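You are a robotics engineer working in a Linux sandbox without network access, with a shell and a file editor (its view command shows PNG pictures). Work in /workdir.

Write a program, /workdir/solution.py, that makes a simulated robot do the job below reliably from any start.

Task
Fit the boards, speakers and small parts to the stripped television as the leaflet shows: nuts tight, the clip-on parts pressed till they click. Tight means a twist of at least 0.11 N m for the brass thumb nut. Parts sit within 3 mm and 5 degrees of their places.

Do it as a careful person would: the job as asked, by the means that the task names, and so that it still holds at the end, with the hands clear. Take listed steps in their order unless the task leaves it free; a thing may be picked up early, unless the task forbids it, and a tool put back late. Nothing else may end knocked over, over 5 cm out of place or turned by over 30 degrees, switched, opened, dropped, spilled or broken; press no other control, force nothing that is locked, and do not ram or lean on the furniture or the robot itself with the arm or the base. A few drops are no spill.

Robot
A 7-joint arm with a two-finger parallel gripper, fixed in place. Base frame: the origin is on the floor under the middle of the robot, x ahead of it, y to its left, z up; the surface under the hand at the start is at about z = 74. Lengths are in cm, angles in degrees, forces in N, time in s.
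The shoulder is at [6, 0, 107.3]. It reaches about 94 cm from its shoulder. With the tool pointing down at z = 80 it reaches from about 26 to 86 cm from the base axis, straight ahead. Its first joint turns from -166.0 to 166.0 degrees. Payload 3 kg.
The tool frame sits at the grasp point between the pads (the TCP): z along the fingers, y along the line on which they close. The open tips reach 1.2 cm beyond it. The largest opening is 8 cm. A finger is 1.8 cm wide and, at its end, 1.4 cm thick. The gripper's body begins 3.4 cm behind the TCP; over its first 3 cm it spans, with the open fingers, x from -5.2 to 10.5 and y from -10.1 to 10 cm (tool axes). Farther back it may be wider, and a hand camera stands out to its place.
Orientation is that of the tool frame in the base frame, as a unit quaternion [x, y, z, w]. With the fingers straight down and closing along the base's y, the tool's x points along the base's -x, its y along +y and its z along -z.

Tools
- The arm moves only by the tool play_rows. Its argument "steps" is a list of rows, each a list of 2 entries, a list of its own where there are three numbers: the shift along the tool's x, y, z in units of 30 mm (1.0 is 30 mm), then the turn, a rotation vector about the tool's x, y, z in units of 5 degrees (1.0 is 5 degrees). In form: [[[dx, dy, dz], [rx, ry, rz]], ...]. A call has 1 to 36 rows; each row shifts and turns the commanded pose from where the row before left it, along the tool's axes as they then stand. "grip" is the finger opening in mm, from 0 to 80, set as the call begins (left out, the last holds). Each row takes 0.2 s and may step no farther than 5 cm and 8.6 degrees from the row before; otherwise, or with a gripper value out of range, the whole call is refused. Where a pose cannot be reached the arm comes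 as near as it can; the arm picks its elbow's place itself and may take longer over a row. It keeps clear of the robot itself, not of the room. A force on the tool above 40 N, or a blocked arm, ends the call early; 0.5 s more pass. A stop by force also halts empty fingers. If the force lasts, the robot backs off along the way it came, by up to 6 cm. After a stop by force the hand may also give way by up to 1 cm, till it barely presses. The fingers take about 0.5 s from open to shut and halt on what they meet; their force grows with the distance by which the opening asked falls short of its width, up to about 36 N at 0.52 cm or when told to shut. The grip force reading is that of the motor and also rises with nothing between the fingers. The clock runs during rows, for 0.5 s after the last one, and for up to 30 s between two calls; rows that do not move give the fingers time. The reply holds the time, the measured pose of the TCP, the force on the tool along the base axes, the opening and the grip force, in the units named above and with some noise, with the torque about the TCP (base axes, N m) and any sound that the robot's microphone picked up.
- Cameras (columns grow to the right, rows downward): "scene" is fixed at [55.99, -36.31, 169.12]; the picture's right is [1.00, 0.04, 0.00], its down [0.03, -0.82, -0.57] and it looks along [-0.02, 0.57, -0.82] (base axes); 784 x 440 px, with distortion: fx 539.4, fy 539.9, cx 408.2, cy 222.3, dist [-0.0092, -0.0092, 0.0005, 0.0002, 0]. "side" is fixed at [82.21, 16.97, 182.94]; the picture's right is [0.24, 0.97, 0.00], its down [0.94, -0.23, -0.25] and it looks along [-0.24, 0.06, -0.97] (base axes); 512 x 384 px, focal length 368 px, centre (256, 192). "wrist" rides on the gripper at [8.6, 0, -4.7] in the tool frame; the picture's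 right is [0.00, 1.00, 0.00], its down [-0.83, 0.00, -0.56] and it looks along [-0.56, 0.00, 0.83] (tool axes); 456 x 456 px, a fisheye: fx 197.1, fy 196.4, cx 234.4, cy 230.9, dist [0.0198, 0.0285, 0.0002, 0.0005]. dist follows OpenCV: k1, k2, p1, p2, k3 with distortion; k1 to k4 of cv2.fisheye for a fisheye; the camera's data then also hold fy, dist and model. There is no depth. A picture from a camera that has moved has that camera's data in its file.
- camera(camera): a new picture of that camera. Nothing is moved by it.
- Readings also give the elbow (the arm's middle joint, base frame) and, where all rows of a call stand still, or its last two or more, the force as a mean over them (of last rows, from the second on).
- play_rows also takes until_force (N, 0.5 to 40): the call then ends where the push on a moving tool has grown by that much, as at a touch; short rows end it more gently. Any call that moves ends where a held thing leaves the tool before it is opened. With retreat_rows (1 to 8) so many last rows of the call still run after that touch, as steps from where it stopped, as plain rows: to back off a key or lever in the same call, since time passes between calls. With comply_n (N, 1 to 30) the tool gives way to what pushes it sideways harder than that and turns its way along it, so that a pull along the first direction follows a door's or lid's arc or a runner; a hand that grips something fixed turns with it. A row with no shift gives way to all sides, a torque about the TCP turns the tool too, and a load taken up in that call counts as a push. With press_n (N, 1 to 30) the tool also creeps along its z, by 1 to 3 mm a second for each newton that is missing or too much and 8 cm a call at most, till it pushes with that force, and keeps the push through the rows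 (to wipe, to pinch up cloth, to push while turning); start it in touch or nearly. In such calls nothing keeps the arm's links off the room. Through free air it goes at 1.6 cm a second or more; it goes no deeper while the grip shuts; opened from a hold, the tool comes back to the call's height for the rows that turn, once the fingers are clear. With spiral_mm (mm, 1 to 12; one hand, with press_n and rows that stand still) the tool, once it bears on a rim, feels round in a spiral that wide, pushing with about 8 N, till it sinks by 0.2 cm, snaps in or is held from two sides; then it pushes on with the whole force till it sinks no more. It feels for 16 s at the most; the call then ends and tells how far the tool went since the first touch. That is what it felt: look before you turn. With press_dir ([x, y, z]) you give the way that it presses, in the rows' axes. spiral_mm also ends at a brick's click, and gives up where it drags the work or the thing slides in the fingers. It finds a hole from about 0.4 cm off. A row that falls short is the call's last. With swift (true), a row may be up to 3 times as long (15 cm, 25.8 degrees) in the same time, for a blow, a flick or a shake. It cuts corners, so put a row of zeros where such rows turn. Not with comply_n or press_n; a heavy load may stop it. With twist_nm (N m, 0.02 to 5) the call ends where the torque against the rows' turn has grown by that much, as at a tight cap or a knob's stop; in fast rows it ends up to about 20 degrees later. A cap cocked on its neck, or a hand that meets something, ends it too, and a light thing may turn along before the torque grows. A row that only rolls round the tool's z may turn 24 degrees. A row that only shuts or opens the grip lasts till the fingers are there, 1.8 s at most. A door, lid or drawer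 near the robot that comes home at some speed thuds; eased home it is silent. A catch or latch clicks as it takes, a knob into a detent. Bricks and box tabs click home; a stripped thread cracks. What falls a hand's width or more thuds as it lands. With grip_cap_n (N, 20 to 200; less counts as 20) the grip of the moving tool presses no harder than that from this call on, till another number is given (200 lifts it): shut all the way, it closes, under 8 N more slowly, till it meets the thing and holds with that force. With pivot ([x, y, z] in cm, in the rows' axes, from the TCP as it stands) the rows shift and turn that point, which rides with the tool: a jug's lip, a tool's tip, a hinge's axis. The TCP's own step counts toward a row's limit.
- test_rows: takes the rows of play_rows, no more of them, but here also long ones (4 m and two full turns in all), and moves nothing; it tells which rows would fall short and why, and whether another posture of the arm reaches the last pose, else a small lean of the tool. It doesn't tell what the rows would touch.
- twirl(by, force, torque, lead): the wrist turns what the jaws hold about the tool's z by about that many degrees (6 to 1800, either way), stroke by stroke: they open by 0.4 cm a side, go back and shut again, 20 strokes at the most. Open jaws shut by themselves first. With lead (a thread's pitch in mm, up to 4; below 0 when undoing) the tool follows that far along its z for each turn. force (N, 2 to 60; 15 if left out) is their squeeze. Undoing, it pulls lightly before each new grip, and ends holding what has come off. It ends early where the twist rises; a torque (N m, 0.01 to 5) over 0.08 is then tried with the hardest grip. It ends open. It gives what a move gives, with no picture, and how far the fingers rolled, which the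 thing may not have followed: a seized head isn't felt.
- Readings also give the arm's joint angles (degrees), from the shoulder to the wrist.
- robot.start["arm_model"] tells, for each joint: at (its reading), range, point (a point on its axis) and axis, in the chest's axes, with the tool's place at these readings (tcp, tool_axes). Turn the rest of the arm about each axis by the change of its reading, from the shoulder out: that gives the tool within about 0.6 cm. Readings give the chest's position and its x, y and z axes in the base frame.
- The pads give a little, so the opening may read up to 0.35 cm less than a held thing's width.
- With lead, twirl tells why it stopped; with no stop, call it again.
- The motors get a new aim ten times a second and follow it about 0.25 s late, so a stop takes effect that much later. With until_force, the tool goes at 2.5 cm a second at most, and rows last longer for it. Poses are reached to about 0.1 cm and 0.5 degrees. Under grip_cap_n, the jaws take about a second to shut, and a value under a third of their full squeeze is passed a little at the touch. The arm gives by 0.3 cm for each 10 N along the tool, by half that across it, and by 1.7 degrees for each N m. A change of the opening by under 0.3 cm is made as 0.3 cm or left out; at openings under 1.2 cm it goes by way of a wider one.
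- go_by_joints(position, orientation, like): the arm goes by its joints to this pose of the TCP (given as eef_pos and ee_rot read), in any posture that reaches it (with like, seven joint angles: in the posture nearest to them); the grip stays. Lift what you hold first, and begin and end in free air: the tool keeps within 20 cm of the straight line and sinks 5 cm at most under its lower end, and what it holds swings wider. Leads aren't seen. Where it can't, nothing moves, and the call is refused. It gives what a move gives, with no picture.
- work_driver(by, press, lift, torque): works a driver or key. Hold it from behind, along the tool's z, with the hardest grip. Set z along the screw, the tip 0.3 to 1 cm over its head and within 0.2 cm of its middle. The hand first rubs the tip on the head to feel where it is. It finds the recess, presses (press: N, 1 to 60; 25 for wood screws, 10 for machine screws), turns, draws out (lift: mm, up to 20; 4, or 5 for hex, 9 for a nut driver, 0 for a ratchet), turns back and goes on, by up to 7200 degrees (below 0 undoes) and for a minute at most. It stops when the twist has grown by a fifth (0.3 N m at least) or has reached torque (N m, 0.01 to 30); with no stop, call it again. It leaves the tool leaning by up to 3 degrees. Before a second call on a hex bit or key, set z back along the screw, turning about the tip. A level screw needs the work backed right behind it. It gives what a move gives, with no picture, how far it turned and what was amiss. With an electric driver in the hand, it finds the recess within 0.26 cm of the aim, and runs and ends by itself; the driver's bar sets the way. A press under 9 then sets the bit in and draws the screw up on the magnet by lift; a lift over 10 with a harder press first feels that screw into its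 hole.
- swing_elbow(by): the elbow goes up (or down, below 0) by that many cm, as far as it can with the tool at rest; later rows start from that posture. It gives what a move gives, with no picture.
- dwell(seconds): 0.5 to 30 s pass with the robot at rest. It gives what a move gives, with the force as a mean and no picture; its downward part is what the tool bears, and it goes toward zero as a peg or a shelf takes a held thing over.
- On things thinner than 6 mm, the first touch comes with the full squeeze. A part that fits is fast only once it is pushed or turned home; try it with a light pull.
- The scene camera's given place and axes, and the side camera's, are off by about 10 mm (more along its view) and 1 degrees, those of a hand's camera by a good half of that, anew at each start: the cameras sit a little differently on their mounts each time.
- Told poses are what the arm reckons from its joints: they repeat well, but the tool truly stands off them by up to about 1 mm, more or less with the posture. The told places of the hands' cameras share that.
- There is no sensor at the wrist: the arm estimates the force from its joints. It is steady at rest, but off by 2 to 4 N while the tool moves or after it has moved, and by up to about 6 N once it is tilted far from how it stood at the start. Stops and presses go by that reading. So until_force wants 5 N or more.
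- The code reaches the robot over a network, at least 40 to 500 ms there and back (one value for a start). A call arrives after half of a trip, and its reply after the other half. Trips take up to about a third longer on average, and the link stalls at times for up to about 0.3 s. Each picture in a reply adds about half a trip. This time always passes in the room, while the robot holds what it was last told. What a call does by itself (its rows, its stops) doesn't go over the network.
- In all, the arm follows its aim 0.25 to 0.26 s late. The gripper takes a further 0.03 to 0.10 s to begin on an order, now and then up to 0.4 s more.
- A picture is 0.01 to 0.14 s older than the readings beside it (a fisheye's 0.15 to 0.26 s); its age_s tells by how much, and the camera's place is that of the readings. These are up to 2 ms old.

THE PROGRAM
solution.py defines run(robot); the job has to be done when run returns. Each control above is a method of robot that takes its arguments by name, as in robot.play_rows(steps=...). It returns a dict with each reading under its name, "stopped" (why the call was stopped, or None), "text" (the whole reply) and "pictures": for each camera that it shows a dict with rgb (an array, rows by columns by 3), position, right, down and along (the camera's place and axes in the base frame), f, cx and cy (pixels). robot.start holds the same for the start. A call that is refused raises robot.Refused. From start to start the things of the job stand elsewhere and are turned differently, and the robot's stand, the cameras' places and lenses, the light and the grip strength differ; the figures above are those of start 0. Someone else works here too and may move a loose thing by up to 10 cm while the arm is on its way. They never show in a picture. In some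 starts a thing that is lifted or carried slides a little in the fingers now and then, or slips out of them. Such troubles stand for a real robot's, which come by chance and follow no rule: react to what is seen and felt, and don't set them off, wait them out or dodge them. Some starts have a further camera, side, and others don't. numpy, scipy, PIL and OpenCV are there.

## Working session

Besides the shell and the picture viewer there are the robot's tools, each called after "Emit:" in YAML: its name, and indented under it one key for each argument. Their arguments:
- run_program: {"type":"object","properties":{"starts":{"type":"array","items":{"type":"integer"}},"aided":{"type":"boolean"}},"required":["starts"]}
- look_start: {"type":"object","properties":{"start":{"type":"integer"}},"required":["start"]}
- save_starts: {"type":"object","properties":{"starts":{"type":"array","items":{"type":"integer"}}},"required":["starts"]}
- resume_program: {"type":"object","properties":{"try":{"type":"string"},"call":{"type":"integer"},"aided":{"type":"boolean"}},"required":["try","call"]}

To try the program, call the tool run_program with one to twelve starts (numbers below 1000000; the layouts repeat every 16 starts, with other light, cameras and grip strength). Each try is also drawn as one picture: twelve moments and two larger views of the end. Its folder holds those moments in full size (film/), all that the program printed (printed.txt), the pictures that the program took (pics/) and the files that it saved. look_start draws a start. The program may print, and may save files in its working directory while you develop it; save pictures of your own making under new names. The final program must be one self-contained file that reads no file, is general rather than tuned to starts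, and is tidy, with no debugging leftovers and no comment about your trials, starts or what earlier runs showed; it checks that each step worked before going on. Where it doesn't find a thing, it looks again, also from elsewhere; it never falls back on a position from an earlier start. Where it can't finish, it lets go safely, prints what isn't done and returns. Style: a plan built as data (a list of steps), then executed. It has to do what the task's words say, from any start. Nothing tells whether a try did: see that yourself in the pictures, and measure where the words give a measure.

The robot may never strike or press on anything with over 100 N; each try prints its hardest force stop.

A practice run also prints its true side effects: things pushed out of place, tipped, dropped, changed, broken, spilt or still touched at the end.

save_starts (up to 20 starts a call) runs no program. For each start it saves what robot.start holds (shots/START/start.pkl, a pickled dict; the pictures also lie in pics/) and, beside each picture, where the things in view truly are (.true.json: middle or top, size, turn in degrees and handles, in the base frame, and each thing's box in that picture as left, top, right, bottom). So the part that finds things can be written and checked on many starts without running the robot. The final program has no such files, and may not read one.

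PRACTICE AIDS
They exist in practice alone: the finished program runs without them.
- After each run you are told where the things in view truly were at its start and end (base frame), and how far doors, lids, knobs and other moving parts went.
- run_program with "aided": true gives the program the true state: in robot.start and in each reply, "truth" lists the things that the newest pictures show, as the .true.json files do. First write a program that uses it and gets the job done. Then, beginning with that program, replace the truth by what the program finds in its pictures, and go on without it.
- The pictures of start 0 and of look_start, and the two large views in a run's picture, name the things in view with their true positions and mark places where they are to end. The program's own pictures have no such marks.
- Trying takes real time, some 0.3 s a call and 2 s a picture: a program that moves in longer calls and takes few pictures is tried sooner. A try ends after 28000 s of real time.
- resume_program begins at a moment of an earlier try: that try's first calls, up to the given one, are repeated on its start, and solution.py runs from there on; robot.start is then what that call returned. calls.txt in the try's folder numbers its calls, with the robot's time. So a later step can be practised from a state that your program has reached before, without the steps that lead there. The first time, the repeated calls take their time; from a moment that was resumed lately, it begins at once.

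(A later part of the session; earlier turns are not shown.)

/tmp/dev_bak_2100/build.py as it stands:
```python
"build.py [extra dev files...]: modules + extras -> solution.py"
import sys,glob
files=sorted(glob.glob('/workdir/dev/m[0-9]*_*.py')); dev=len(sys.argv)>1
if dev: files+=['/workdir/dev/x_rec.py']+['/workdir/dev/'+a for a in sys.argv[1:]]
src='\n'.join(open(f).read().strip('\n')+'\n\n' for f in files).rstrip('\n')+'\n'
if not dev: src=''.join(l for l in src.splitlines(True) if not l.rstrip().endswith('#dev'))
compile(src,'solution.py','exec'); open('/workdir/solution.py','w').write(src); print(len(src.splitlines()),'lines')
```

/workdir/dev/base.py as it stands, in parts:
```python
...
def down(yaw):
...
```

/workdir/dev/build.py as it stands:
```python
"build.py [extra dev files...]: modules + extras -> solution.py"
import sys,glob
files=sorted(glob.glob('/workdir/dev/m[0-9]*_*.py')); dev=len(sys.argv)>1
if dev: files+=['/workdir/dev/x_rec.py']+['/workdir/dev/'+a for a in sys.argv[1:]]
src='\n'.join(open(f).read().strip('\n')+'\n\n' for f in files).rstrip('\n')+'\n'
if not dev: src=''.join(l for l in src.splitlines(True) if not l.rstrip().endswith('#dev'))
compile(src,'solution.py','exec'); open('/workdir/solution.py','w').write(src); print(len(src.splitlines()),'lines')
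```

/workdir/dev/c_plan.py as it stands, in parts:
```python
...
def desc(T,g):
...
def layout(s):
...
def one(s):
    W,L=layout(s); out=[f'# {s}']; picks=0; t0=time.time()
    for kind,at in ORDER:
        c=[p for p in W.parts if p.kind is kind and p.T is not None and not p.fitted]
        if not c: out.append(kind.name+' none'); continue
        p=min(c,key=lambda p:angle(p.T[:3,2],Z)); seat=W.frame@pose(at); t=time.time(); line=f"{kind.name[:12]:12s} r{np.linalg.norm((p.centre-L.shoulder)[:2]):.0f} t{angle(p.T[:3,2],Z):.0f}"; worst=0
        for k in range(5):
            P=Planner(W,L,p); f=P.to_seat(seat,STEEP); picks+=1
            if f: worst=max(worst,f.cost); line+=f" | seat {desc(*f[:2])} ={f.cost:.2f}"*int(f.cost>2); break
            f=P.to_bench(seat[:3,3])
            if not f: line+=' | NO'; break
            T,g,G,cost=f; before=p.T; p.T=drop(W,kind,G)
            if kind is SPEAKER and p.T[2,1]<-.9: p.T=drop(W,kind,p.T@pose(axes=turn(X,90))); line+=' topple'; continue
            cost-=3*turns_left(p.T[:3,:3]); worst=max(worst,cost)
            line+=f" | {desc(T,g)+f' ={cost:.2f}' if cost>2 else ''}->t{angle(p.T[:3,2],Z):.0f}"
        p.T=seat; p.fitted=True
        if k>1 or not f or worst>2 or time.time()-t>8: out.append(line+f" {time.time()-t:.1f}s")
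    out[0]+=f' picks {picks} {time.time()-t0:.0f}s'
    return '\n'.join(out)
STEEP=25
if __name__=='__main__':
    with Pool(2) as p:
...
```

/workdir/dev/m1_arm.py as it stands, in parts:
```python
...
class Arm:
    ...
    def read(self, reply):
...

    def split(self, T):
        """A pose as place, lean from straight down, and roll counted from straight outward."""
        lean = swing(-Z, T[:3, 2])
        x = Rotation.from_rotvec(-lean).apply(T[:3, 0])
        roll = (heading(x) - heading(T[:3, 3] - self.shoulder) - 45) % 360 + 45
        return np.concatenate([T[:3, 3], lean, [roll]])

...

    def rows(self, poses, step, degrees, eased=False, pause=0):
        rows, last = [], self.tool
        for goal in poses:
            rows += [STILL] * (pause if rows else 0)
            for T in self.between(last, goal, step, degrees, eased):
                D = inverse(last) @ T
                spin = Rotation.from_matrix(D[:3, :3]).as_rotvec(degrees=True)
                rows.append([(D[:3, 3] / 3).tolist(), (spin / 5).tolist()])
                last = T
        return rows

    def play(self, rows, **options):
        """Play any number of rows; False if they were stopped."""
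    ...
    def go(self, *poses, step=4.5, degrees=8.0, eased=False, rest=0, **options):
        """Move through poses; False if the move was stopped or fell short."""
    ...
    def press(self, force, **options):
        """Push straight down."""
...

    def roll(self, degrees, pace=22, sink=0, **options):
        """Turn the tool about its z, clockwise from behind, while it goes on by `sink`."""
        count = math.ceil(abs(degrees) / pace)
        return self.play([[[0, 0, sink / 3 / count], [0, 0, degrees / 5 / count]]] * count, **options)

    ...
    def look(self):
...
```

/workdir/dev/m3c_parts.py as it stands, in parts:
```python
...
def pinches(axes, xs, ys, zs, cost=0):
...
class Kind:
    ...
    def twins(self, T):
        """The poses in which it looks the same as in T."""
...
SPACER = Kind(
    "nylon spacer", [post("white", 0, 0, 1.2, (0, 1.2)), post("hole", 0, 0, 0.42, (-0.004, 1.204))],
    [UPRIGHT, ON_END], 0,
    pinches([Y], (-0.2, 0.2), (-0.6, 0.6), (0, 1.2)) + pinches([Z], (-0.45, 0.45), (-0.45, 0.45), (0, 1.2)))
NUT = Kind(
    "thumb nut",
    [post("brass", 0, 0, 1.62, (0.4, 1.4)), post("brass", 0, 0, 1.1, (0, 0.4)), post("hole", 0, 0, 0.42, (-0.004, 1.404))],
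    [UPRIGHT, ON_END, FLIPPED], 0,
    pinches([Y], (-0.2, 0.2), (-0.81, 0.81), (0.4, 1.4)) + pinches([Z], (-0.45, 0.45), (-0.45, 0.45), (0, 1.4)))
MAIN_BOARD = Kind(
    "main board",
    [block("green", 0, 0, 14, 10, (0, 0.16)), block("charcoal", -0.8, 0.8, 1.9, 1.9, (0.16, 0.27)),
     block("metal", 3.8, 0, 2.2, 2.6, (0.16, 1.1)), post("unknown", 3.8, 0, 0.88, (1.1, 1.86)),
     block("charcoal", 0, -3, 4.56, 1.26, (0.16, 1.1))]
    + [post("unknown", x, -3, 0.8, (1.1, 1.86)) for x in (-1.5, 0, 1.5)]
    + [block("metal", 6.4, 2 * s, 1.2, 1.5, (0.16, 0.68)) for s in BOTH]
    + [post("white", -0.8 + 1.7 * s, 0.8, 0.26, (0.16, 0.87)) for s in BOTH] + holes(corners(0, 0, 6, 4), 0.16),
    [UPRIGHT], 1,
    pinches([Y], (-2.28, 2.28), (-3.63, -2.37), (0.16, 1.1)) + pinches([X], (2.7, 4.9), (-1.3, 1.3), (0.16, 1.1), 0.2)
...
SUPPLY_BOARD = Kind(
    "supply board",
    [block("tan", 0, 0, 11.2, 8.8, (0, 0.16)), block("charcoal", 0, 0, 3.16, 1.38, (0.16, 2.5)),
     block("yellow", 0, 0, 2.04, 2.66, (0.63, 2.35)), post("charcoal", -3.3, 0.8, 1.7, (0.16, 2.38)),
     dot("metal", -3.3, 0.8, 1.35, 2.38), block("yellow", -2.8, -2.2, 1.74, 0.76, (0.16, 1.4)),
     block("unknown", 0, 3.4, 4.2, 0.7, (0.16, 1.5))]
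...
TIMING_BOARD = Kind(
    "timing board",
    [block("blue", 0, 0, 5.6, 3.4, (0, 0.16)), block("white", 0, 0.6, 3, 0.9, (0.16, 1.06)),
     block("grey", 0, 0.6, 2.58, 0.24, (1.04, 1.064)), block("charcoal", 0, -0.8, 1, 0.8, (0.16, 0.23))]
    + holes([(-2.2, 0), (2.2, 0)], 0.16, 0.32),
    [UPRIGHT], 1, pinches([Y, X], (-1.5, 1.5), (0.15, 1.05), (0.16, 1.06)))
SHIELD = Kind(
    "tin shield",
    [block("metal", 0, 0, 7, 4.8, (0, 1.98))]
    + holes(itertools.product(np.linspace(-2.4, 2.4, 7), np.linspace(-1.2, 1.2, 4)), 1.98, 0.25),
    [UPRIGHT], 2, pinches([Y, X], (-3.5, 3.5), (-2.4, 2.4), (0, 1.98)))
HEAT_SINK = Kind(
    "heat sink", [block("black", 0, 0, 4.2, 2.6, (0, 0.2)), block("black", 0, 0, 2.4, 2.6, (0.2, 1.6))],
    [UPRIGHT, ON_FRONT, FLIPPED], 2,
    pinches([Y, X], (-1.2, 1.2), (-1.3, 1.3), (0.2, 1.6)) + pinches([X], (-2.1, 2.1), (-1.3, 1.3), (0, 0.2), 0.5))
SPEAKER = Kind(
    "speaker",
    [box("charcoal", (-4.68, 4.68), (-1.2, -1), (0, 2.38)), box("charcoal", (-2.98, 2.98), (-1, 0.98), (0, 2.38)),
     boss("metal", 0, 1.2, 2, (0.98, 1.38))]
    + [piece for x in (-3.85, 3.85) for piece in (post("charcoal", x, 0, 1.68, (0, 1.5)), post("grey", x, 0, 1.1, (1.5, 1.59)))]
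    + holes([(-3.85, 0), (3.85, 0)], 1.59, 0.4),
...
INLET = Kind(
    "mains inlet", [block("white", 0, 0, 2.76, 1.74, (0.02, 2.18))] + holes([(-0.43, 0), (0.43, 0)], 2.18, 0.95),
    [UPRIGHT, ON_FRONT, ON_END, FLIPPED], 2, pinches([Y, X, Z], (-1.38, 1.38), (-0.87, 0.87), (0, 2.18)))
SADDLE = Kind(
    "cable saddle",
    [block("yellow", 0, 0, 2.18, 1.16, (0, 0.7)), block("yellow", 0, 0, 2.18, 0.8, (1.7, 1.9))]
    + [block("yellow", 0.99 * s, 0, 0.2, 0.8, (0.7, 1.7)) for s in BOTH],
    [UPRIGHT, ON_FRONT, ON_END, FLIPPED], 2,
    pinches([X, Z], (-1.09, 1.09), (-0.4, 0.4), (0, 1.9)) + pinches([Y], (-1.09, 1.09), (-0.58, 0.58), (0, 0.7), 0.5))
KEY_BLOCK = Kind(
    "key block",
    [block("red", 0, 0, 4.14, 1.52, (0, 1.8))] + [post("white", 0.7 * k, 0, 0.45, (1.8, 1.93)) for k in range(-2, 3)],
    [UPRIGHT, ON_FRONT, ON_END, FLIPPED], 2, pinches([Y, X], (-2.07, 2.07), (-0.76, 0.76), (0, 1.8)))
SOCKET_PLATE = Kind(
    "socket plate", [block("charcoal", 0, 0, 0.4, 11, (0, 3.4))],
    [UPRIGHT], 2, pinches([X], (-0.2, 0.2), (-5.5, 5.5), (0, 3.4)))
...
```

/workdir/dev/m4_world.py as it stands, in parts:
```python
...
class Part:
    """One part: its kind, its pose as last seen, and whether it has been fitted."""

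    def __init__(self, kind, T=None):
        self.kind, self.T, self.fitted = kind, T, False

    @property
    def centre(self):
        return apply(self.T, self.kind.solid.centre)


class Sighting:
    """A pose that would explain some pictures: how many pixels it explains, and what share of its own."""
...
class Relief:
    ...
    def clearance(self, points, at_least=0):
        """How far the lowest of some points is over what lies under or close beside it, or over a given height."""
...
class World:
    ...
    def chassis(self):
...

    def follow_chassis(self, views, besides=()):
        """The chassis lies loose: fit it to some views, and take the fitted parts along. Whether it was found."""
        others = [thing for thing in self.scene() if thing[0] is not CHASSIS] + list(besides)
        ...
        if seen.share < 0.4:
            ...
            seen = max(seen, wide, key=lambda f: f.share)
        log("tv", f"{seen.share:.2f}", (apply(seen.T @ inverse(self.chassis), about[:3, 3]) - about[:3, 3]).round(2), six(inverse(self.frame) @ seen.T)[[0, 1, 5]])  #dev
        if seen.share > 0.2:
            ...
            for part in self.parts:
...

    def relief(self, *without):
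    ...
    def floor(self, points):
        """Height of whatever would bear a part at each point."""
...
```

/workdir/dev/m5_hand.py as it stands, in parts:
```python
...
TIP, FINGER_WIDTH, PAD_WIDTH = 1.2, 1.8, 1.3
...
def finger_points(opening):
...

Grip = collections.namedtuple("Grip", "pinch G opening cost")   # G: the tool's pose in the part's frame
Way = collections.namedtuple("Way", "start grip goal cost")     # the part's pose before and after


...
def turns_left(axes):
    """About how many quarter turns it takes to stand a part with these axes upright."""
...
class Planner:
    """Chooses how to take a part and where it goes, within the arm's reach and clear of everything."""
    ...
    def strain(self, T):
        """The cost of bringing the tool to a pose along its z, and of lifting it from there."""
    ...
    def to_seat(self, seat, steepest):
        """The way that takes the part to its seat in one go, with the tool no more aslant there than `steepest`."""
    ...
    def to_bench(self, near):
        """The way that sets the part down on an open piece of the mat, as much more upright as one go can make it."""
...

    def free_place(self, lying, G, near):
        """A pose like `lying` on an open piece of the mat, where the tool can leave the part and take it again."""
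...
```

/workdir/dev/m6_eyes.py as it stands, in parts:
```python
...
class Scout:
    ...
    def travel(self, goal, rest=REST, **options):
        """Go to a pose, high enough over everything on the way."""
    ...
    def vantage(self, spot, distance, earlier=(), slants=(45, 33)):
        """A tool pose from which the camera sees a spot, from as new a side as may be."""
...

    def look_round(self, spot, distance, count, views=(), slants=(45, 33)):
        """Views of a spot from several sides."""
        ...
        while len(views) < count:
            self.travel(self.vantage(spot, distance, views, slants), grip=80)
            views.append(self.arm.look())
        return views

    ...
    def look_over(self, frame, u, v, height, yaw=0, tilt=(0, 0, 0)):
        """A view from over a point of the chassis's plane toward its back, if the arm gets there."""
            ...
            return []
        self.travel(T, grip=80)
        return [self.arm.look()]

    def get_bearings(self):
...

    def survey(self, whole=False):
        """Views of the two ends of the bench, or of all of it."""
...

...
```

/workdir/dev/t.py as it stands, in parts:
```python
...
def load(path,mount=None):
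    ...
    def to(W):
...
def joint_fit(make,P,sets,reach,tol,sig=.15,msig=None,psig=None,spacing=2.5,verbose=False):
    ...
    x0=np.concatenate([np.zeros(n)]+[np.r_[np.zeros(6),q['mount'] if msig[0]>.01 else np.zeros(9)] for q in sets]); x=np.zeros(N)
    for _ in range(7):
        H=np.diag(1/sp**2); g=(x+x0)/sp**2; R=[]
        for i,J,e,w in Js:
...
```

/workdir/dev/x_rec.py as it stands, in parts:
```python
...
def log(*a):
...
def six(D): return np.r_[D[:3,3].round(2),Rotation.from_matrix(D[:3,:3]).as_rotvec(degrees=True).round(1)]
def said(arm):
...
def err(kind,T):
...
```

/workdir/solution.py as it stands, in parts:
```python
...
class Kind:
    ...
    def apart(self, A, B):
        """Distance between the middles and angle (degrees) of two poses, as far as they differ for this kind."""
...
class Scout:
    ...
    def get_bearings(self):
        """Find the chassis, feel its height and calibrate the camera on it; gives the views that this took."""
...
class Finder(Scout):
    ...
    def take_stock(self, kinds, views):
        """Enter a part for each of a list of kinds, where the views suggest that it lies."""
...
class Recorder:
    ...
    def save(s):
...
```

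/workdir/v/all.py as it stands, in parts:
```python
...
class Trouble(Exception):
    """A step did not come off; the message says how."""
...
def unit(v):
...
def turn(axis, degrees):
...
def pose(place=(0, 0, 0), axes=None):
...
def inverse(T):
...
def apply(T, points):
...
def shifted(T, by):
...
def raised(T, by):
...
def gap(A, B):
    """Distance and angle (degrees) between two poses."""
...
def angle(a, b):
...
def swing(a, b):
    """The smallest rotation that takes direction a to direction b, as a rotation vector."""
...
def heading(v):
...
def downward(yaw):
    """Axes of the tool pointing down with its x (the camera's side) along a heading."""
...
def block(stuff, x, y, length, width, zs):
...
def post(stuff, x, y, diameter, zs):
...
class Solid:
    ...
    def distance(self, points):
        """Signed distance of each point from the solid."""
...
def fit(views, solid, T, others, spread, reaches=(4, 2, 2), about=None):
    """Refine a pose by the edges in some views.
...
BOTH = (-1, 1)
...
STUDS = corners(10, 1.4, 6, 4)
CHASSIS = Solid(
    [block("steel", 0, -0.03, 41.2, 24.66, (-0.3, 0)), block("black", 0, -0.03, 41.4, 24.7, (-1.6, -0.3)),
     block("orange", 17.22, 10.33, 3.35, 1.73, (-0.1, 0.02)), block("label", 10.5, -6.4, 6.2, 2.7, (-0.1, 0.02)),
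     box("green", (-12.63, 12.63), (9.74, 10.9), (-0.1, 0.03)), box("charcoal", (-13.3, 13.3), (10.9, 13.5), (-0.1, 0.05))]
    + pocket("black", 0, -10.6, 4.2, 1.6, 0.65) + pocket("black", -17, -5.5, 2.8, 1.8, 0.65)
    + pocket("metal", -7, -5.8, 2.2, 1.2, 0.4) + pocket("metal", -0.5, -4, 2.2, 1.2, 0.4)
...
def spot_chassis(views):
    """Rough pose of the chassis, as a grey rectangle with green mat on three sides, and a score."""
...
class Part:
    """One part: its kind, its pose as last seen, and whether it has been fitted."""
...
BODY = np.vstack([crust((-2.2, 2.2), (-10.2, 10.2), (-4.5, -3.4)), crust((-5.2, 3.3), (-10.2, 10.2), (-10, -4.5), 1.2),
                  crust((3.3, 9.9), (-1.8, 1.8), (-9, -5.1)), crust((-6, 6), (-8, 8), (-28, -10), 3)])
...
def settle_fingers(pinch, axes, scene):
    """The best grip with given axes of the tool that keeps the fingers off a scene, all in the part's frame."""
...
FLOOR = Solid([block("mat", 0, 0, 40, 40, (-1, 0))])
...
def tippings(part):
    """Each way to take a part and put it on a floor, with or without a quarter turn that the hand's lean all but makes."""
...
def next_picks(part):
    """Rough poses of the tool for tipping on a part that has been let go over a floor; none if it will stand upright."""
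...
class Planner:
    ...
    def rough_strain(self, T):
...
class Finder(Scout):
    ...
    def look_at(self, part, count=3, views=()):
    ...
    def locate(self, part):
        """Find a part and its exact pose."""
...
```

```bash
cd /workdir/dev; python - <<'EOF'
s=open('m3c_parts.py').read()
s=s.replace("""    + [block("metal", 6.4, 2 * s, 1.2, 1.5, (0.16, 0.68)) for s in BOTH]
""","""    + [block("metal", 6.4, 2 * s, 1.2, 1.5, (0.16, 0.68)) for s in BOTH]
    + [post("unknown", x, y, 0.65, (0.16, 0.71)) for x, y in ((-3.65, 2.8), (1.7, 3), (-5, 0.4), (-5, -0.8))]
""")
s=s.replace("pinches([Y], (-0.2, 0.2), (-0.81, 0.81), (0.4, 1.4)) + pinches([Z], (-0.45, 0.45), (-0.45, 0.45), (0, 1.4)))",
"pinches([Y], (-0.2, 0.2), (-0.81, 0.81), (0.75, 1.4)) + pinches([Y], (-0.2, 0.2), (-0.81, 0.81), (0.4, 1.4), 0.3)\n    + pinches([Z], (-0.45, 0.45), (-0.45, 0.45), (0, 1.4)))")
open('m3c_parts.py','w').write(s)

s=open('m5_hand.py').read()
s=s.replace('''    def free_place(self, lying, G, near):''','''    def to_topple(self):
        """The tool's poses for pushing a lying part over onto its foot with the fingers' sides, and their opening."""
        part = self.part
        skin, way = apply(part.T, part.kind.skin), unit(-part.T[:3, 2] * (1, 1, 0))
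        edge = part.centre * (1, 1, 0) + way * ((skin - part.centre) @ way).min() + Z * skin[:, 2].max()
        opening = max(np.ptp(skin @ np.cross(way, Z)) - 5, 0)
        arc = [edge + way * (ahead - FINGER_WIDTH / 2) + Z * (TIP + up) for ahead, up in TOPPLING]
        swept = np.vstack([skin + way * ahead + 0.2 * Z for ahead in (0, 2, 4)])
        paths = [[pose(place, downward(heading(way) + yaw)) for place in arc] for yaw in (0, 180)]
        path = min(paths, key=lambda path: sum(map(self.strain, path)))
        fingers = np.vstack([apply(T, finger_points(opening)) for T in path])
        if abs(part.T[2, 2]) < 0.2 and self.relief.clearance(np.vstack([swept, fingers])) > 0 and max(map(self.strain, path)) < 1:
            return path, opening
        return None

    def free_place(self, lying, G, near):''')
s=s.replace("""

Grip = collections""","""TOPPLING = ((-0.6, -1.1), (0, -1.1), (1.2, -0.4), (3.2, -0.1))   # the fingertips' way past a top edge: ahead and up

Grip = collections""")
open('m5_hand.py','w').write(s)

s=open('m6_eyes.py').read()
s=s.replace('''        self.travel(T, grip=80)
        return [self.arm.look()]
''','''        return [self.look_from(T)]
''')
s=s.replace('''            self.travel(self.vantage(spot, distance, views, slants), grip=80)
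            views.append(self.arm.look())
''','''            views.append(self.look_from(self.vantage(spot, distance, views, slants)))
''')
s=s.replace('''    def look_round(self,''','''    def look_from(self, T):
        self.travel(T, **({} if self.held else dict(grip=80)))
        return self.arm.look()

    def look_round(self,''')
s=s.replace('''    def survey(self,''','''    def keep_up(self, views):
        """Update the chassis's pose from some views or, if it has been shifted, from afar; whether the views sufficed."""
        world = self.world
        if world.follow_chassis(views):
            return True
        views = [view for u in (0, -12, 12) for view in self.look_over(world.frame, u, -18, 28)]
        rough = spot_chassis(views)[1]
        if not world.follow_chassis(views) and not world.follow_chassis(views, raised(rough, world.frame[2, 3] - rough[2, 3])):
            raise Trouble("the chassis is no longer where it was")
        return False

    def survey(self,''')
open('m6_eyes.py','w').write(s)

s=open('m4_world.py').read()
old=s[s.index("    def follow_chassis"):s.index("        log(\"tv\"")]
new='''    def follow_chassis(self, views, guess=None):
        """The chassis lies loose: fit it to some views, and take the fitted parts along. Whether it was found."""
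        guess = self.chassis if guess is None else guess
        others = [thing for thing in self.scene() if thing[0] is not CHASSIS]
        about = pose(views[0].tool[:3, 3] * (1, 1, 0) + self.frame[2, 3] * Z)
        seen = fit(views, CHASSIS, guess, others, np.array([0.1, 0.1, 0.03, 0.01, 0.01, 0.2]), about=about)
        if seen.share < 0.4:
            wide = fit(views, CHASSIS, guess, others, np.array([1, 1, 0.03, 0.01, 0.01, 3]), (20, 12, 6, 3, 2), about)
            seen = max(seen, wide, key=lambda f: f.share)
'''
s=s.replace(old,new); open('m4_world.py','w').write(s)
EOF
cat > m8_handle.py <<'EOF'
# ---------------------------------------------------------------- taking parts up and putting them down

STANDOFF = 3   # from here the hand comes at a part along its fingers
TOUCH = 6      # the least force that tells of a touch
EMPTY = 0.15   # an opening under this holds nothing
SEEN = 0.2     # the share of its edges that a part shows at the least where it is


class Handler(Finder):
    """Takes parts, puts them down and turns them upright."""

    def __init__(self, robot):
        super().__init__(robot)
        self.way = None   # by which the held part was taken

    def feel(self):
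        if self.held and self.arm.opening < EMPTY:
            raise Trouble(f"the {self.held.kind.name} slipped out of the fingers")

    def move(self, goal, **options):
        """A short straight move; whether it got there."""
        arrived = self.arm.go(goal, **options)
        self.feel()
        return arrived

    def creep(self, goal):
        """Come down to a pose in short moves, each of which steers out what the joints' friction has left."""
        for left in (0.6, 0.3, 0):
            self.move(raised(goal, left))

    def pick(self, part, way):
        """Take a part with the grip of a way, and lift it."""
        arm, kind, grip = self.arm, part.kind, way.grip
        self.travel(way.start @ grip.G @ pose(-STANDOFF * Z), grip=round(10 * grip.opening, 1))
        spread = np.array([0.05, 0.05, 0.03, 0.3, 0.3, 1])
        seen = fit([arm.look()], kind.solid, way.start, self.world.scene(part), spread, about=pose(part.centre))
        log("pick", desc(way), f"share {seen.share:.2f} moved", (apply(seen.T, kind.solid.centre) - part.centre).round(2))  #dev
        if seen.share < 0.12:
            raise Trouble(f"the {kind.name} is no longer where it was")
        goal, back = seen.T @ grip.G, arm.tool
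        for left in (1.8, 0.7, 0):
            if not arm.go(goal @ pose(-left * Z), step=0.3, until_force=TOUCH + 2) and gap(arm.tool, goal)[0] > 0.25:
                log("blocked", gap(arm.tool, goal)[0], arm.force)  #dev
                arm.go(back)
                raise Trouble(f"the fingers met something on their way to the {kind.name}")
        arm.grip(0)
        log("shut", arm.opening, "for", round(grip.pinch.width, 2), six(inverse(goal) @ arm.tool), arm.reply["finger_force"])  #dev
        if not max(grip.pinch.width - 0.3, EMPTY) < arm.opening < grip.pinch.width + 0.15:
            arm.grip(grip.opening)
            arm.go(back)
            raise Trouble(f"the fingers did not shut on the {kind.name} as meant")
        off = inverse(arm.tool) @ goal
        self.held, self.way, self.in_hand = part, way, pose(off[:3, 3] * (1, 0, 1)) @ inverse(grip.G)
        if not self.move(raised(arm.tool, 2.5), step=0.7):
            raise Trouble(f"the {kind.name} did not come up")

    def see_held(self, view):
        """Correct the held part's pose in the hand: it may have slid along the fingers or swung between them."""
        part, scene = self.held, self.world.scene(self.held)
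        spread, fits = np.array([0.03, 0.04, 0.06, 0.4, 1.2, 0.4]), []
        for slide, swung in itertools.product((0, 0.2, -0.2, 0.45, -0.45), (0, 5, -5, 11, -11)):
            T = view.tool @ pose(slide * Z, turn(Y, swung)) @ self.in_hand
            seen = fit([view], part.kind.solid, T, scene, spread, (3, 2), about=view.tool)
            fits.append((seen.share * (1 - 0.25 * abs(slide)) / (1.5 if swung else 1), seen))
        best = max(fits, key=lambda pair: pair[0])[1]
        log("held", f"{fits[0][1].share:.2f}>{best.share:.2f}", six(inverse(view.tool) @ best.T @ inverse(self.in_hand)), err(part.kind, best.T))  #dev
        if best.share > SEEN:
            self.in_hand = inverse(view.tool) @ best.T
        part.T = view.tool @ self.in_hand

    def let_go(self):
        """Open the fingers and draw them back."""
        arm, part = self.arm, self.held
        part.T, self.held = arm.tool @ self.in_hand, None
        arm.grip(self.way.grip.opening)
        log("open", arm.force, arm.sounds)  #dev
        arm.go(arm.tool @ pose(-STANDOFF * Z), step=0.8)

    def set_down(self, T):
        """Put the held part down in a pose on the bench."""
        goal = T @ inverse(self.in_hand)
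        self.travel(raised(goal, 1.3), rest=2)
        self.move(raised(goal, -1), step=0.15, until_force=TOUCH)
        log("set down", round(self.arm.tool[2, 3] - goal[2, 3], 2), self.arm.force)  #dev
        self.let_go()

    def topple(self, part, path, opening):
        """Push a lying part over onto its foot."""
        self.travel(raised(path[0], STANDOFF), rest=2, grip=round(10 * opening, 1))
        if self.move(path[0], step=0.3, until_force=TOUCH + 2):
            self.arm.play([row for A, B in zip(path, path[1:]) for row in self.arm.rows([B], 0.5, 8, start=A)])
            part.T = shifted(part.T, (path[-1] - path[1])[:3, 3] * (1, 1, 0))
        log("toppled", said(self.arm))  #dev
        self.move(raised(self.arm.tool, STANDOFF))

    def regain(self):
        """After a mishap: lift the hand, and put back what it still holds or note where that fell."""
        arm, part = self.arm, self.held
        if part and arm.opening < EMPTY:
            part.T, self.held = arm.tool @ self.in_hand, None
            skin = apply(part.T, part.kind.skin)
            part.T = raised(part.T, (self.world.floor(skin) - skin[:, 2]).max())
        arm.go(raised(arm.tool, 2))
        if self.held:
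            try:
                self.set_down(self.way.start)
            except Trouble:
                arm.go(raised(arm.tool, -12), step=0.4, until_force=TOUCH) if arm.opening > EMPTY else None
                self.let_go()

    def shift(self, part, near):
        """Put a part out in the open; whether there was a way to."""
        way = Planner(self.world, self.arm.linkage, part).to_bench(near)
        if way:
            self.pick(part, way)
            self.set_down(way.goal)
        return way is not None

    def bring_on(self, part, seat):
        """Do what brings a part that cannot go straight to its seat nearer to that; whether there was anything."""
        planner = Planner(self.world, self.arm.linkage, part)
        way, push = planner.to_bench(seat[:3, 3]), planner.to_topple()
        if push and not (way and turns_left(way.goal) < turns_left(way.start) - 0.3):
            self.topple(part, *push)
        elif way:
            self.pick(part, way)
            self.set_down(way.goal)
        return bool(way or push)

    def make_room(self, part):
        """Move the nearest loose part that can be moved away from a part; whether there was one."""
        def away(other):
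            return other.kind.solid.distance(apply(inverse(other.T), [part.centre]))[0] - part.kind.solid.radius

        others = [p for p in self.world.parts if p is not part and p.T is not None and not p.fitted and away(p) < 6]
        for other in sorted(others, key=away):
            self.locate(other)
            if away(other) > 6 or self.shift(other, self.world.frame[:3, 3]):
                return True
        return False
EOF
git mv 2>/dev/null; mv m8_fit.py /tmp/m8_fit_old.py
cat > m9_fit.py <<'EOF'
# ---------------------------------------------------------------- fitting parts

PUSHES = (12, 18, 24, 30)   # the forces with which a clip is tried in turn
GIVE = 0.03                 # by which the arm yields for each newton
PITCH, THREAD = 0.07, 0.4   # of a nut's thread, and how far the nut goes down it
TIGHT = 0.18                # N m
NUT_GRIP = 2.05             # the TCP's height over a nut's foot at which the circling fingers pass over the board's parts


class Fitter(Handler):
    """Fits parts to the chassis."""

    def seat_of(self, step):
        return self.world.chassis @ pose(step.place)

    def hover(self, step, axes):
        """Bring the held part over its seat, turned by `axes` on it, and look.

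        Gives the tool's pose with the part seated, and the height over that at which the part would meet a rim.
        """
        for _ in range(2):
            goal = self.seat_of(step) @ pose(axes=axes)
            rim = -min(self.world.relief(self.held).clearance(apply(goal, step.kind.skin)), 0)
            view = self.look_from(raised(goal, rim + 1.3) @ inverse(self.in_hand))
            self.see_held(view)
            if self.keep_up([view]):
                break
        goal = self.seat_of(step) @ pose(axes=axes)
        if not step.kind.folds:
            now = self.held.T[:3, :3]
            goal = pose(goal[:3, 3], Rotation.from_rotvec(swing(now[:, 2], Z)).as_matrix() @ now)
        return goal @ inverse(self.in_hand), rim

    def lower(self, goal, rim, depth, search):
        """Lower the held part, feeling round if it lands on a rim; whether it got to within `depth` of its seat."""
        arm = self.arm
        self.creep(raised(goal, rim + 0.3))
        log("over", (arm.tool[:3, 3] - goal[:3, 3]).round(2), round(rim, 2))  #dev
        self.move(raised(goal, -0.6), step=0.12, until_force=TOUCH)
        log("down", (arm.tool[:3, 3] - goal[:3, 3]).round(2), said(arm))  #dev
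        for _ in range(2):
            height = arm.tool[2, 3] - goal[2, 3]
            if height > depth - 0.1 and not arm.clicked:
                arm.press(9, spiral_mm=search)
                self.feel()
                log("spiral", (arm.tool[:3, 3] - goal[:3, 3]).round(2), said(arm))  #dev
            if arm.tool[2, 3] - goal[2, 3] > height - 0.15:
                break
        return arm.clicked or arm.tool[2, 3] - goal[2, 3] < depth

    def ease(self):
        """Take the push off the tool."""
        self.move(raised(self.arm.tool, GIVE * max(self.arm.force[2] - 3, 0)))

    def push_home(self, step):
        """Press ever harder till a clip clicks; a part without one is just pressed down."""
        arm = self.arm
        for force in PUSHES if step.hold == CLIP else PUSHES[:1]:
            if not arm.clicked:
                arm.press(force)
                log("press", force, arm.tool[:3, 3].round(2), said(arm))  #dev
        if step.hold == CLIP and not arm.clicked:
            arm.go(raised(arm.tool, -6 * GIVE), step=0.06, rest=3)
            log("press on", arm.tool[:3, 3].round(2), said(arm))  #dev
        self.ease()

    def start_thread(self, goal):
        """Turn a nut that sits on its stud by most of a turn; whether it then holds against a light pull."""
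        arm = self.arm
        arm.roll(90 - arm.reply["joint angles"][6], pace=12, press_n=TOUCH, pivot=self.in_hand[:3, 3].tolist())
        log("turned", (apply(arm.tool, self.in_hand[:3, 3]) - apply(goal, self.in_hand[:3, 3])).round(2), said(arm))  #dev
        self.ease()
        turned = arm.tool
        self.move(raised(turned, 0.9), step=0.1, until_force=TOUCH + 1)
        holds = arm.tool[2, 3] - turned[2, 3] < 0.65
        log("pulled", round(arm.tool[2, 3] - turned[2, 3], 2), said(arm))  #dev
        if holds:
            self.move(turned)
        return holds

    def seat(self, step, way):
        """Put the held part in its place, press it on or start its thread, and let go."""
        arm = self.arm
        axes = self.world.chassis[:3, :3].T @ way.goal[:3, :3]
        if step.hold == SCREW:
            axes = turn(Z, 335 - arm.split(way.goal @ way.grip.G)[6]) @ axes
        for search in (3, 4, 6):
            arm.sounds.clear()
            goal, rim = self.hover(step, axes)
            if step.hold == SCREW:
                if self.lower(goal, rim, THREAD + 0.16, search) | True and self.start_thread(goal):
                    return self.let_go()
            elif self.lower(goal, rim, 0.33, search):
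                self.push_home(step)
                return self.let_go()
            self.move(raised(arm.tool, rim + 1.5 - (arm.tool[2, 3] - goal[2, 3])), step=0.4)
        raise Trouble(f"the {step.kind.name} does not go into its place")

    def thumb(self, step, part):
        """Press a part that sits in its place home with the shut fingers."""
        arm, solid = self.arm, part.kind.solid
        top = apply(part.T, Z * solid.top(np.zeros(3))) + TIP * Z
        goal = min((pose(top, downward(heading(part.T[:3, 0]) + yaw)) for yaw in (0, 90, 180, 270)), key=arm.linkage.strain)
        self.travel(raised(goal, 1.5), rest=2, grip=0)
        self.creep(raised(goal, 0.4))
        self.move(raised(goal, -1), step=0.12, until_force=TOUCH)
        self.push_home(step)
        self.move(raised(arm.tool, STANDOFF), step=0.8)

    def tighten(self, step, height):
        """Twirl a nut that stands at some height on its stud till it is tight; whether the twist rose, and rose again."""
        arm, rose = self.arm, 0
        for _ in range(8):
            goal = pose(self.seat_of(step)[:3, 3] + (height + NUT_GRIP) * Z, downward(heading(arm.tool[:3, 0])))
            if arm.linkage.strain(goal) > 1:
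                goal = pose(goal[:3, 3], downward(heading(goal[:3, 3] - arm.shoulder) + 300))
            if gap(arm.tool, goal)[0] > STANDOFF + 1 or gap(arm.tool, goal)[1] > 10:
                self.travel(raised(goal, 1.5), rest=2, grip=26)
            self.creep(goal)
            reply = arm.read(arm.robot.twirl(by=60 if rose else 1080, lead=10 * PITCH, torque=TIGHT))
            rolled, stop = abs(reply.get("fingers rolled", 0)), reply["stopped"] or ""
            log("twirl", (arm.tool[:3, 3] - goal[:3, 3]).round(2), round(height, 2), said(arm))  #dev
            height = max(height - PITCH * rolled / 360, 0)
            rose = rose + 1 if "torque" in stop else 0
            if rose == 2 or (stop and not rose):
                break
        self.move(raised(arm.tool, STANDOFF), step=0.8)
        return rose == 2

    def measure(self, step, part):
        """Look at a seat from two sides; gives the part's pose in the seat's frame, or None if it is not there."""
        solid, let_go = part.kind.solid, inverse(self.seat_of(step)) @ part.T
        twin = min(part.kind.twins(np.eye(4)), key=lambda T: gap(T, let_go)[1])
        part.T, part.fitted = self.seat_of(step) @ twin, True
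        for _ in range(2):
            views = self.look_at(part, 2)
            if self.keep_up(views):
                break
        spread = np.array([0.15] * 3 + [3] * 3)
        fits = [fit(views, solid, self.seat_of(step) @ T, self.world.scene(part), spread, (5, 3, 2))
                for T in (twin, raised(twin, 0.35), let_go)]
        seen = max(fits, key=lambda f: f.share)
        off = inverse(self.seat_of(step)) @ seen.T @ inverse(twin)
        log("check", f"{seen.share:.2f}", six(off), err(part.kind, seen.T), self.arm.sounds)  #dev
        if seen.share > SEEN:
            part.T = seen.T
        return off if seen.share > SEEN else None

    def secure(self, step, part):
        """See that a part that was let go in its place is there and fast, and finish it if it is not fast yet."""
        arm, tight = self.arm, False
        if step.hold == SCREW:
            tight = self.tighten(step, THREAD - 0.05)
            part.T = self.seat_of(step)
        for tries_left in (2, 1, 0):
            off = self.measure(step, part)
            if off is None or np.linalg.norm(off[:2, 3]) > 0.25 or off[2, 3] > THREAD + 0.1 or angle(off[:3, 2], Z) > 8:
                break
            level = step.hold == CLIP or angle(off[:3, 2], Z) < (2 if part.kind.folds else 5)
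            if {CLIP: arm.clicked, SCREW: tight, REST_ON: True}[step.hold] and (arm.clicked or off[2, 3] < 0.17) and level:
                part.T = self.seat_of(step) @ min(part.kind.twins(np.eye(4)), key=lambda T: gap(self.seat_of(step) @ T, part.T)[1])
                return
            if tries_left and step.hold == SCREW:
                tight = self.tighten(step, max(off[2, 3], 0))
            elif tries_left:
                self.thumb(step, part)
        part.fitted = False
        raise Trouble(f"the {part.kind.name} does not sit fast in its place")

    def advance(self, step):
        """Do the next thing that a step needs: fit a part, or get one ready for that. Whether the step is done."""
        seat = self.seat_of(step)

        def effort(part):
            return math.inf if part.T is None else 3 * turns_left(part.T) + np.linalg.norm(part.centre - seat[:3, 3]) / 50

        loose = sorted((p for p in self.world.parts if p.kind is step.kind and not p.fitted), key=effort)
        for part in loose:
            self.locate(part)
            way = Planner(self.world, self.arm.linkage, part).to_seat(seat, 5 if step.hold == SCREW else 25)
            if way:
                self.pick(part, way)
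                self.seat(step, way)
                self.secure(step, part)
                return True
            if self.bring_on(part, seat) or self.make_room(part):
                return False
        raise Trouble(f"there is no way to take the {step.kind.name}")

    def carry_out(self, step):
        """Work at a step till it is done; gives what stood in the way if it cannot be."""
        troubles = []
        for _ in range(12):
            try:
                if self.advance(step):
                    return None
            except (Trouble, self.arm.robot.Refused) as trouble:
                log("trouble", trouble, self.arm.opening)  #dev
                troubles.append(str(trouble))
                self.regain()
                if len(troubles) == 6:
                    break
        return troubles[-1] if troubles else f"the {step.kind.name} could not be turned upright"


# ---------------------------------------------------------------- the plan

REST_ON, CLIP, SCREW = "rests", "clicks", "is screwed tight"
Step = collections.namedtuple("Step", "kind place hold")   # the place is in the chassis's frame
PLAN = [
    *(Step(SPACER, (x, y, 0), REST_ON) for x, y in STUDS),
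    Step(MAIN_BOARD, (10, 1.4, 1.2), REST_ON),
    *(Step(NUT, (x, y, 1.36), SCREW) for x, y in STUDS),
    Step(SOCKET_PLATE, (18.6, 1.4, 0), CLIP),
    Step(HEAT_SINK, (9.2, 2.2, 1.47), CLIP),
    Step(INLET, (-17, -5.5, 0), CLIP),
    Step(SUPPLY_BOARD, (-12.8, 2.2, 0.92), CLIP),
    Step(TIMING_BOARD, (-2, 5.2, 0.4), REST_ON),
    Step(SHIELD, (-2, 5.2, 0), CLIP),
    Step(SPEAKER, (-12, -10.4, 0), CLIP),
    Step(SPEAKER, (12, -10.4, 0), CLIP),
    Step(SADDLE, (-7, -5.8, 0), CLIP),
    Step(SADDLE, (-0.5, -4, 0), CLIP),
    Step(KEY_BLOCK, (0, -10.6, 0), CLIP),
]
EOF
python - <<'EOF'
s=open('/workdir/dev/m1_arm.py').read()
s=s.replace('''    def rows(self, poses, step, degrees, eased=False, pause=0):
        rows, last = [], self.tool
''','''    def rows(self, poses, step, degrees, eased=False, pause=0, start=None):
        rows, last = [], self.tool if start is None else start
''')
s=s.replace('''    def split(self, T):''','''    @property
    def clicked(self):
        """Whether a clip has been heard to go home, and not to come out again, since the sounds were cleared."""
        return [sound for sound in self.sounds if sound in ("snap", "pop")][-1:] == ["snap"]

    def split(self, T):''')
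s=s.replace('''    def roll(self, degrees, pace=22, sink=0, **options):
        """Turn the tool about its z, clockwise from behind, while it goes on by `sink`."""
        count = math.ceil(abs(degrees) / pace)
        return self.play([[[0, 0, sink / 3 / count], [0, 0, degrees / 5 / count]]] * count, **options)''','''    def roll(self, degrees, pace, **options):
        """Turn the tool about its z, clockwise from behind."""
        count = math.ceil(abs(degrees) / pace)
        return self.play([[[0, 0, 0], [0, 0, degrees / 5 / count]]] * count, **options)''')
open('/workdir/dev/m1_arm.py','w').write(s)
EOF
grep -n "twirl" -m3 ../runs/014_start1/dev.txt | head -3 | cut -c1-200; python - <<'EOF'
import pickle
D=pickle.load(open('/workdir/runs/014_start1/log.pkl','rb'))
for r in D['replies']:
    if r[0]==176: print(r[4])
EOF
```

```text
46: 174   426 twirl [-0.02  0.09  0.62] t: 426.0
60: 175   493 twirl [-0.01  0.16  0.75] t: 493.0
74: 176   512 twirl [0.02 0.18 0.76] t: 512.3
t: 512.3
eef_pos: [65.66, -0.84, 80.13]
ee_rot: [-0.199, 0.98, 0.003, -0.002]
contact_force: [-1.2, -0.7, -0.1]
mean force: [-1.41, -0.77, 0.08]
moment: [0.06, -0.06, -0.04]
gripper_width: 2.42
finger_force: 0.0
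joint angles: [-5.8, 32.9, 4.8, 116.0, -4.5, 31.7, -20.9]
elbow: [30.0, -1.69, 129.4]
chest position: [-0.01, 0.01, 107.31]
chest axes: [[1.0, 0.0, 0.0], [0.0, 1.0, 0.0], [0.0, 0.0, 1.0]]
fingers rolled: 12.0
strokes: 2
stopped: the twist at the wrist rose to the torque asked for
```

```bash
cd /workdir/dev; python - <<'EOF'
s=open('m8_handle.py').read()
s=s.replace('''        """Take a part with the grip of a way, and lift it."""''','''        """Take a part with the grip of a way and lift it; False, with the hand drawn back, if it is fast."""''')
s=s.replace('''        if not self.move(raised(arm.tool, 2.5), step=0.7):
            raise Trouble(f"the {kind.name} did not come up")
''','''        taken = arm.tool
        if not self.move(raised(taken, 2.5), step=0.5, until_force=2 * TOUCH) and gap(arm.tool, taken)[0] < 1.5:
            log("stuck", gap(arm.tool, taken)[0], said(arm))  #dev
            self.move(taken)
            self.let_go()
        return self.held is part
''')
s=s.replace('''                arm.go(raised(arm.tool, -12), step=0.4, until_force=TOUCH) if arm.opening > EMPTY else None
''','''                if arm.opening > EMPTY:
                    arm.go(raised(arm.tool, -12), step=0.4, until_force=TOUCH)
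''')
a=s.index("    def shift(self"); b=s.index("    def make_room")
s=s[:a]+'''    def shift(self, part, way):
        if not self.pick(part, way):
            raise Trouble(f"the {part.kind.name} does not come up")
        self.set_down(way.goal)

    def bring_on(self, part, near):
        """Turn a part more upright or put it out in the open; whether there was a way to."""
        planner = Planner(self.world, self.arm.linkage, part)
        way, push = planner.to_bench(near), planner.to_topple()
        if push and not (way and turns_left(way.goal) < turns_left(way.start) - 0.3):
            self.topple(part, *push)
        elif way:
            self.shift(part, way)
        return bool(way or push)

'''+s[b:]
s=s.replace("self.shift(other, self.world.frame[:3, 3])","self.bring_on(other, self.world.frame[:3, 3])")
open('m8_handle.py','w').write(s)

s=open('m9_fit.py').read()
a=s.index("    def hover("); b=s.index("    def ease(")
s=s[:a]+'''    def hover(self, step, axes):
        """Bring the held part over its seat, turned by `axes` on it, and look.

        Gives the tool's pose with the part seated, and the height over that at which the part would meet a rim.
        """
        for _ in range(2):
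            goal = self.seat_of(step) @ pose(axes=axes)
            rim = -min(self.world.relief(self.held).clearance(apply(goal, step.kind.skin)), 0)
            view = self.look_from(raised(goal, rim + 1.3) @ inverse(self.in_hand))
            self.see_held(view)
            if self.keep_up([view]):
                return self.seat_of(step) @ pose(axes=axes) @ inverse(self.in_hand), rim
        raise Trouble(f"the chassis does not show past the {step.kind.name}")

    def lower(self, goal, rim, doubt, search):
        """Lower the held part and feel round while it stands higher than `doubt`; gives its height over its seat."""
        arm = self.arm
        self.creep(raised(goal, rim + 0.3))
        log("over", (arm.tool[:3, 3] - goal[:3, 3]).round(2), round(rim, 2))  #dev
        self.move(raised(goal, -0.6), step=0.12, until_force=TOUCH)
        log("down", (arm.tool[:3, 3] - goal[:3, 3]).round(2), said(arm))  #dev
        before, height = math.inf, arm.tool[2, 3] - goal[2, 3]
        while doubt < height < before - 0.2 and not arm.clicked:
            arm.press(9, spiral_mm=search)
            self.feel()
            log("spiral", (arm.tool[:3, 3] - goal[:3, 3]).round(2), said(arm))  #dev
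            before, height = height, arm.tool[2, 3] - goal[2, 3]
        return height

'''+s[b:]
a=s.index("        for search in (3, 4, 6):"); b=s.index("    def thumb(")
s=s[:a]+'''        for search, doubt in ((3, 0.23), (4, 0.1), (6, 0.1)):
            arm.sounds.clear()
            goal, rim = self.hover(step, axes)
            if step.hold == SCREW:
                if self.lower(goal, rim, doubt + 0.24, search) < THREAD + 0.3 and self.start_thread(goal):
                    return self.let_go()
            elif self.lower(goal, rim, doubt, search) < max(0.33, rim / 3) or arm.clicked:
                self.push_home(step)
                return self.let_go()
            self.move(raised(arm.tool, rim + 1.3 + goal[2, 3] - arm.tool[2, 3]), step=0.4)
        raise Trouble(f"the {step.kind.name} does not go into its place")

'''+s[b:]
s=s.replace("for _ in range(8):\n            goal = pose(self.seat_of","for _ in range(7):\n            goal = pose(self.seat_of")
s=s.replace('''            if rose == 2 or (stop and not rose):
                break
''','''            if rose == 2 or (stop and not rose):
                break
            self.world.follow_chassis([arm.look()])
''')
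a=s.index("    def measure("); b=s.index("    def advance(")
s=s[:a]+'''    def measure(self, step, part):
        """Look at a seat from two sides; gives how the part stands off it, or None if it is not in there."""
        kind, left = part.kind, inverse(self.seat_of(step)) @ part.T
        twin = min(kind.twins(np.eye(4)), key=lambda T: gap(T, left)[1])
        part.T, part.fitted = self.seat_of(step) @ twin, True
        views = self.look_at(part, 2)
        self.keep_up(views)
        seat, spread = self.seat_of(step), np.array([0.15] * 3 + [3] * 3)
        guesses = [twin, raised(twin, 0.35), left] + [pose(axes=turn(Z, 180))] * (kind.folds == 1)
        seen = max((fit(views, kind.solid, seat @ T, self.world.scene(part), spread, (5, 3, 2)) for T in guesses),
                   key=lambda f: f.share)
        off = inverse(seat) @ seen.T @ inverse(twin)
        log("check", f"{seen.share:.2f}", six(off), err(part.kind, seen.T), self.arm.sounds)  #dev
        there = np.linalg.norm(off[:2, 3]) < 0.25 and off[2, 3] < THREAD + 0.1 and kind.apart(seen.T, seat)[1] < 8
        if seen.share > SEEN and there:
            return off
        part.T = seen.T if seen.share > SEEN else seat @ left
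        return None

    def secure(self, step, part, fast):
        """See that a part that was left in its place is there and fast, and finish it if it is not fast yet."""
        if step.hold == SCREW:
            fast, part.T = self.tighten(step, THREAD - 0.05), self.seat_of(step)
        for tries_left in (2, 1, 0):
            off = self.measure(step, part)
            if off is None:
                break
            down = off[2, 3] < 0.17 and angle(off[:3, 2], Z) < (2 if part.kind.folds else 5)
            if {CLIP: fast, SCREW: fast and down, REST_ON: down}[step.hold]:
                return
            if tries_left and step.hold == SCREW:
                fast = self.tighten(step, max(off[2, 3], 0))
            elif tries_left:
                self.thumb(step, part)
                fast = self.arm.clicked
        part.fitted = False
        raise Trouble(f"the {part.kind.name} does not sit fast in its place")

'''+s[b:]
s=s.replace('''                self.pick(part, way)
                self.seat(step, way)
                self.secure(step, part)
''','''                loose = self.pick(part, way)
                if loose:
                    self.seat(step, way)
                self.secure(step, part, self.arm.clicked or not loose)
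''').replace('''        loose = sorted((p for p in self.world.parts if p.kind is step.kind and not p.fitted), key=effort)
        for part in loose:''','''        for part in sorted((p for p in self.world.parts if p.kind is step.kind and not p.fitted), key=effort):''')
s=s.replace("self.bring_on(part, seat) or","self.bring_on(part, seat[:3, 3]) or")
s=s.replace("except (Trouble, self.arm.robot.Refused) as trouble:\n                log(\"trouble\", trouble, self.arm.opening)  #dev","except Exception as trouble:\n                log(\"trouble\", trouble if isinstance(trouble, Trouble) else traceback.format_exc(), self.arm.opening)  #dev")
open('m9_fit.py','w').write(s)
EOF
cat > e14.py <<'EOF'
def run(robot):
    R=Recorder(robot); S=R.S=Fitter(R)
    V=S.get_bearings()+S.survey(); S.take_stock([s.kind for s in PLAN],V); bad=[]
    for i,step in enumerate(PLAN):
        R.tag=i; log('==',i,step.kind.name,round(time.time()-R.t0))
        try: why=S.carry_out(step)
        except Exception: why=traceback.format_exc(); S.held=None; S.arm.grip(8); S.arm.go(raised(S.arm.tool,5))
        if why: log('FAIL',why); bad.append(i)
        R.save()
    for u in (-12,0,12): S.look_over(S.world.frame,u,-10,17)
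    S.look_over(S.world.frame,0,-12,24); R.save(); print('failed',bad,round(time.time()-R.t0))
EOF
cd ..; python dev/build.py e14.py; python -m pyflakes solution.py 2>&1 | head; export OMP_NUM_THREADS=1 OPENBLAS_NUM_THREADS=1; sed -i "s/if kind is SPEAKER and p.T\[2,1\]<-.9: p.T/if kind is SPEAKER and p.T[2,1]<-.9 and Planner(W,L,p).to_topple(): p.T/; s/f=P.to_seat(seat,STEEP)/f=P.to_seat(seat,5 if kind is NUT else 25)/" dev/c_plan.py; time python dev/c_plan.py | sed 's/  */ /g; s/ G\[[^]]*\]//g' | grep -v "saddle.*>t0\|inlet.*>t0"
```

```text
1964 lines
python3.13: No module named pyflakes
# 0 picks 22 5s
cable saddle none
# 1 picks 25 12s
# 2 picks 23 9s
# 3 picks 25 9s
main board r84 t8 | seat axY w2.6 o3.8 sl0 tilt8 c0.67 =2.23 0.2s
# 4 picks 29 11s
nylon spacer r46 t87 | axY w1.2 o1.7 sl49 tilt38 c1.04 =2.55->t0 1.7s
nylon spacer r44 t93 | axY w1.2 o1.7 sl49 tilt44 c1.20 =2.21->t0 1.1s
main board r87 t5 | NO 0.2s
thumb nut r46 t92 | ->t90 | ->t0 2.2s
key block r60 t169 | ->t90 | ->t0 2.8s
# 5 picks 26 10s
nylon spacer r41 t91 | axY w1.2 o1.7 sl49 tilt42 c1.08 =2.09->t0 1.0s
# 6 picks 25 5s
supply board r82 t0 | seat axY w2.7 o3.2 sl22 tilt22 c0.44 =2.56 0.1s
# 7 picks 27 7s
nylon spacer r33 t90 | axY w1.2 o1.7 sl49 tilt41 c1.08 =2.09->t0 1.1s
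key block r62 t179 | ->t90 | ->t0 1.1s
# 8 picks 27 16s
nylon spacer r31 t85 | axY w1.2 o1.7 sl68 tilt17 c1.64 =2.34->t90 | ->t0 3.7s
thumb nut r28 t83 | ->t90 | ->t0 2.4s
thumb nut r28 t180 | NO 3.2s
# 9 picks 23 5s
# 10 picks 22 9s
thumb nut r27 t180 | NO 3.3s
# 11 picks 24 6s
# 12 picks 23 7s
# 13 picks 25 7s
thumb nut r43 t92 | axY w1.6 o2.1 sl52 tilt40 c1.42 =2.21->t0 1.2s
# 14 picks 25 15s
nylon spacer r44 t93 | axY w1.2 o1.7 sl44 tilt43 c1.18 =2.01->t0 1.0s
cable saddle none
key block r64 t96 | axX w4.1 o4.6 sl68 tilt30 c0.80 =2.60->t0 0.6s
# 15 picks 23 11s
real	1m20.190s
user	2m27.763s
sys	0m1.123s
```

```bash
cd /workdir; cat > /tmp/a.py <<'EOF'
src=open('/workdir/dev/c_plan.py').read(); exec(src[:src.index("if __name__")])
for s,kind in ((4,MAIN_BOARD),(10,NUT)):
    W,L=layout(s); p=min([q for q in W.parts if q.kind is kind],key=lambda q:q.T[2,2]); P=Planner(W,L,p)
    w=P.best(tippings(p),[(FLOOR,pose())],lambda T: 0 if apply(T,BODY)[:,2].min()>.5 else math.inf)
    print(s,w and (desc(w.start,w.grip),w.cost,w.goal[2].round(2),apply(w.goal@w.grip.G,finger_points(4))[:,2].min(),apply(w.goal@w.grip.G,BODY)[:,2].min()))
    if w: print([ (apply(T,BODY)[:,2].min().round(2),round(angle(T[:3,2],-Z))) for T in next_picks(Part(kind,w.goal))])
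    if s==4:
        for cost,T,q,axes,goal in tippings(p):
            if P.rough_strain(T@pose(q.mid,axes))<9:
                scene=[(solid,inverse(T)@Q) for solid,Q in P.scene+[(p.kind.solid,T)]]; g=settle_fingers(q,axes,scene+[(FLOOR,inverse(goal))])
                print(round(cost,2),q.mid,g and (desc(T,g),P.strain(T@g.G),apply(goal@g.G,BODY)[:,2].min()))
EOF
python /tmp/a.py | sed 's/np.float64//g'
```

```text
4 ('axY w1.3 o2.1 G[-0.8 -3.   1.9] sl33 tilt30 c1.12', (2.744413842867226), array([-0.,  0.,  1.,  0.]), (0.41142188588458395), (0.7932951488055111))
[]
0.33 [ 0.   -3.    0.63] ('axY w1.3 o2.1 G[-0.8 -3.   1.9] sl33 tilt30 c1.12', (1.298533604218549), (0.7932951488055111))
0.38 [ 0.   -3.    0.63] ('axY w1.3 o2.1 G[-1.3 -3.   1.9] sl38 tilt35 c1.22', (0.6877065583574239), (-0.1595102921104261))
10 None
```

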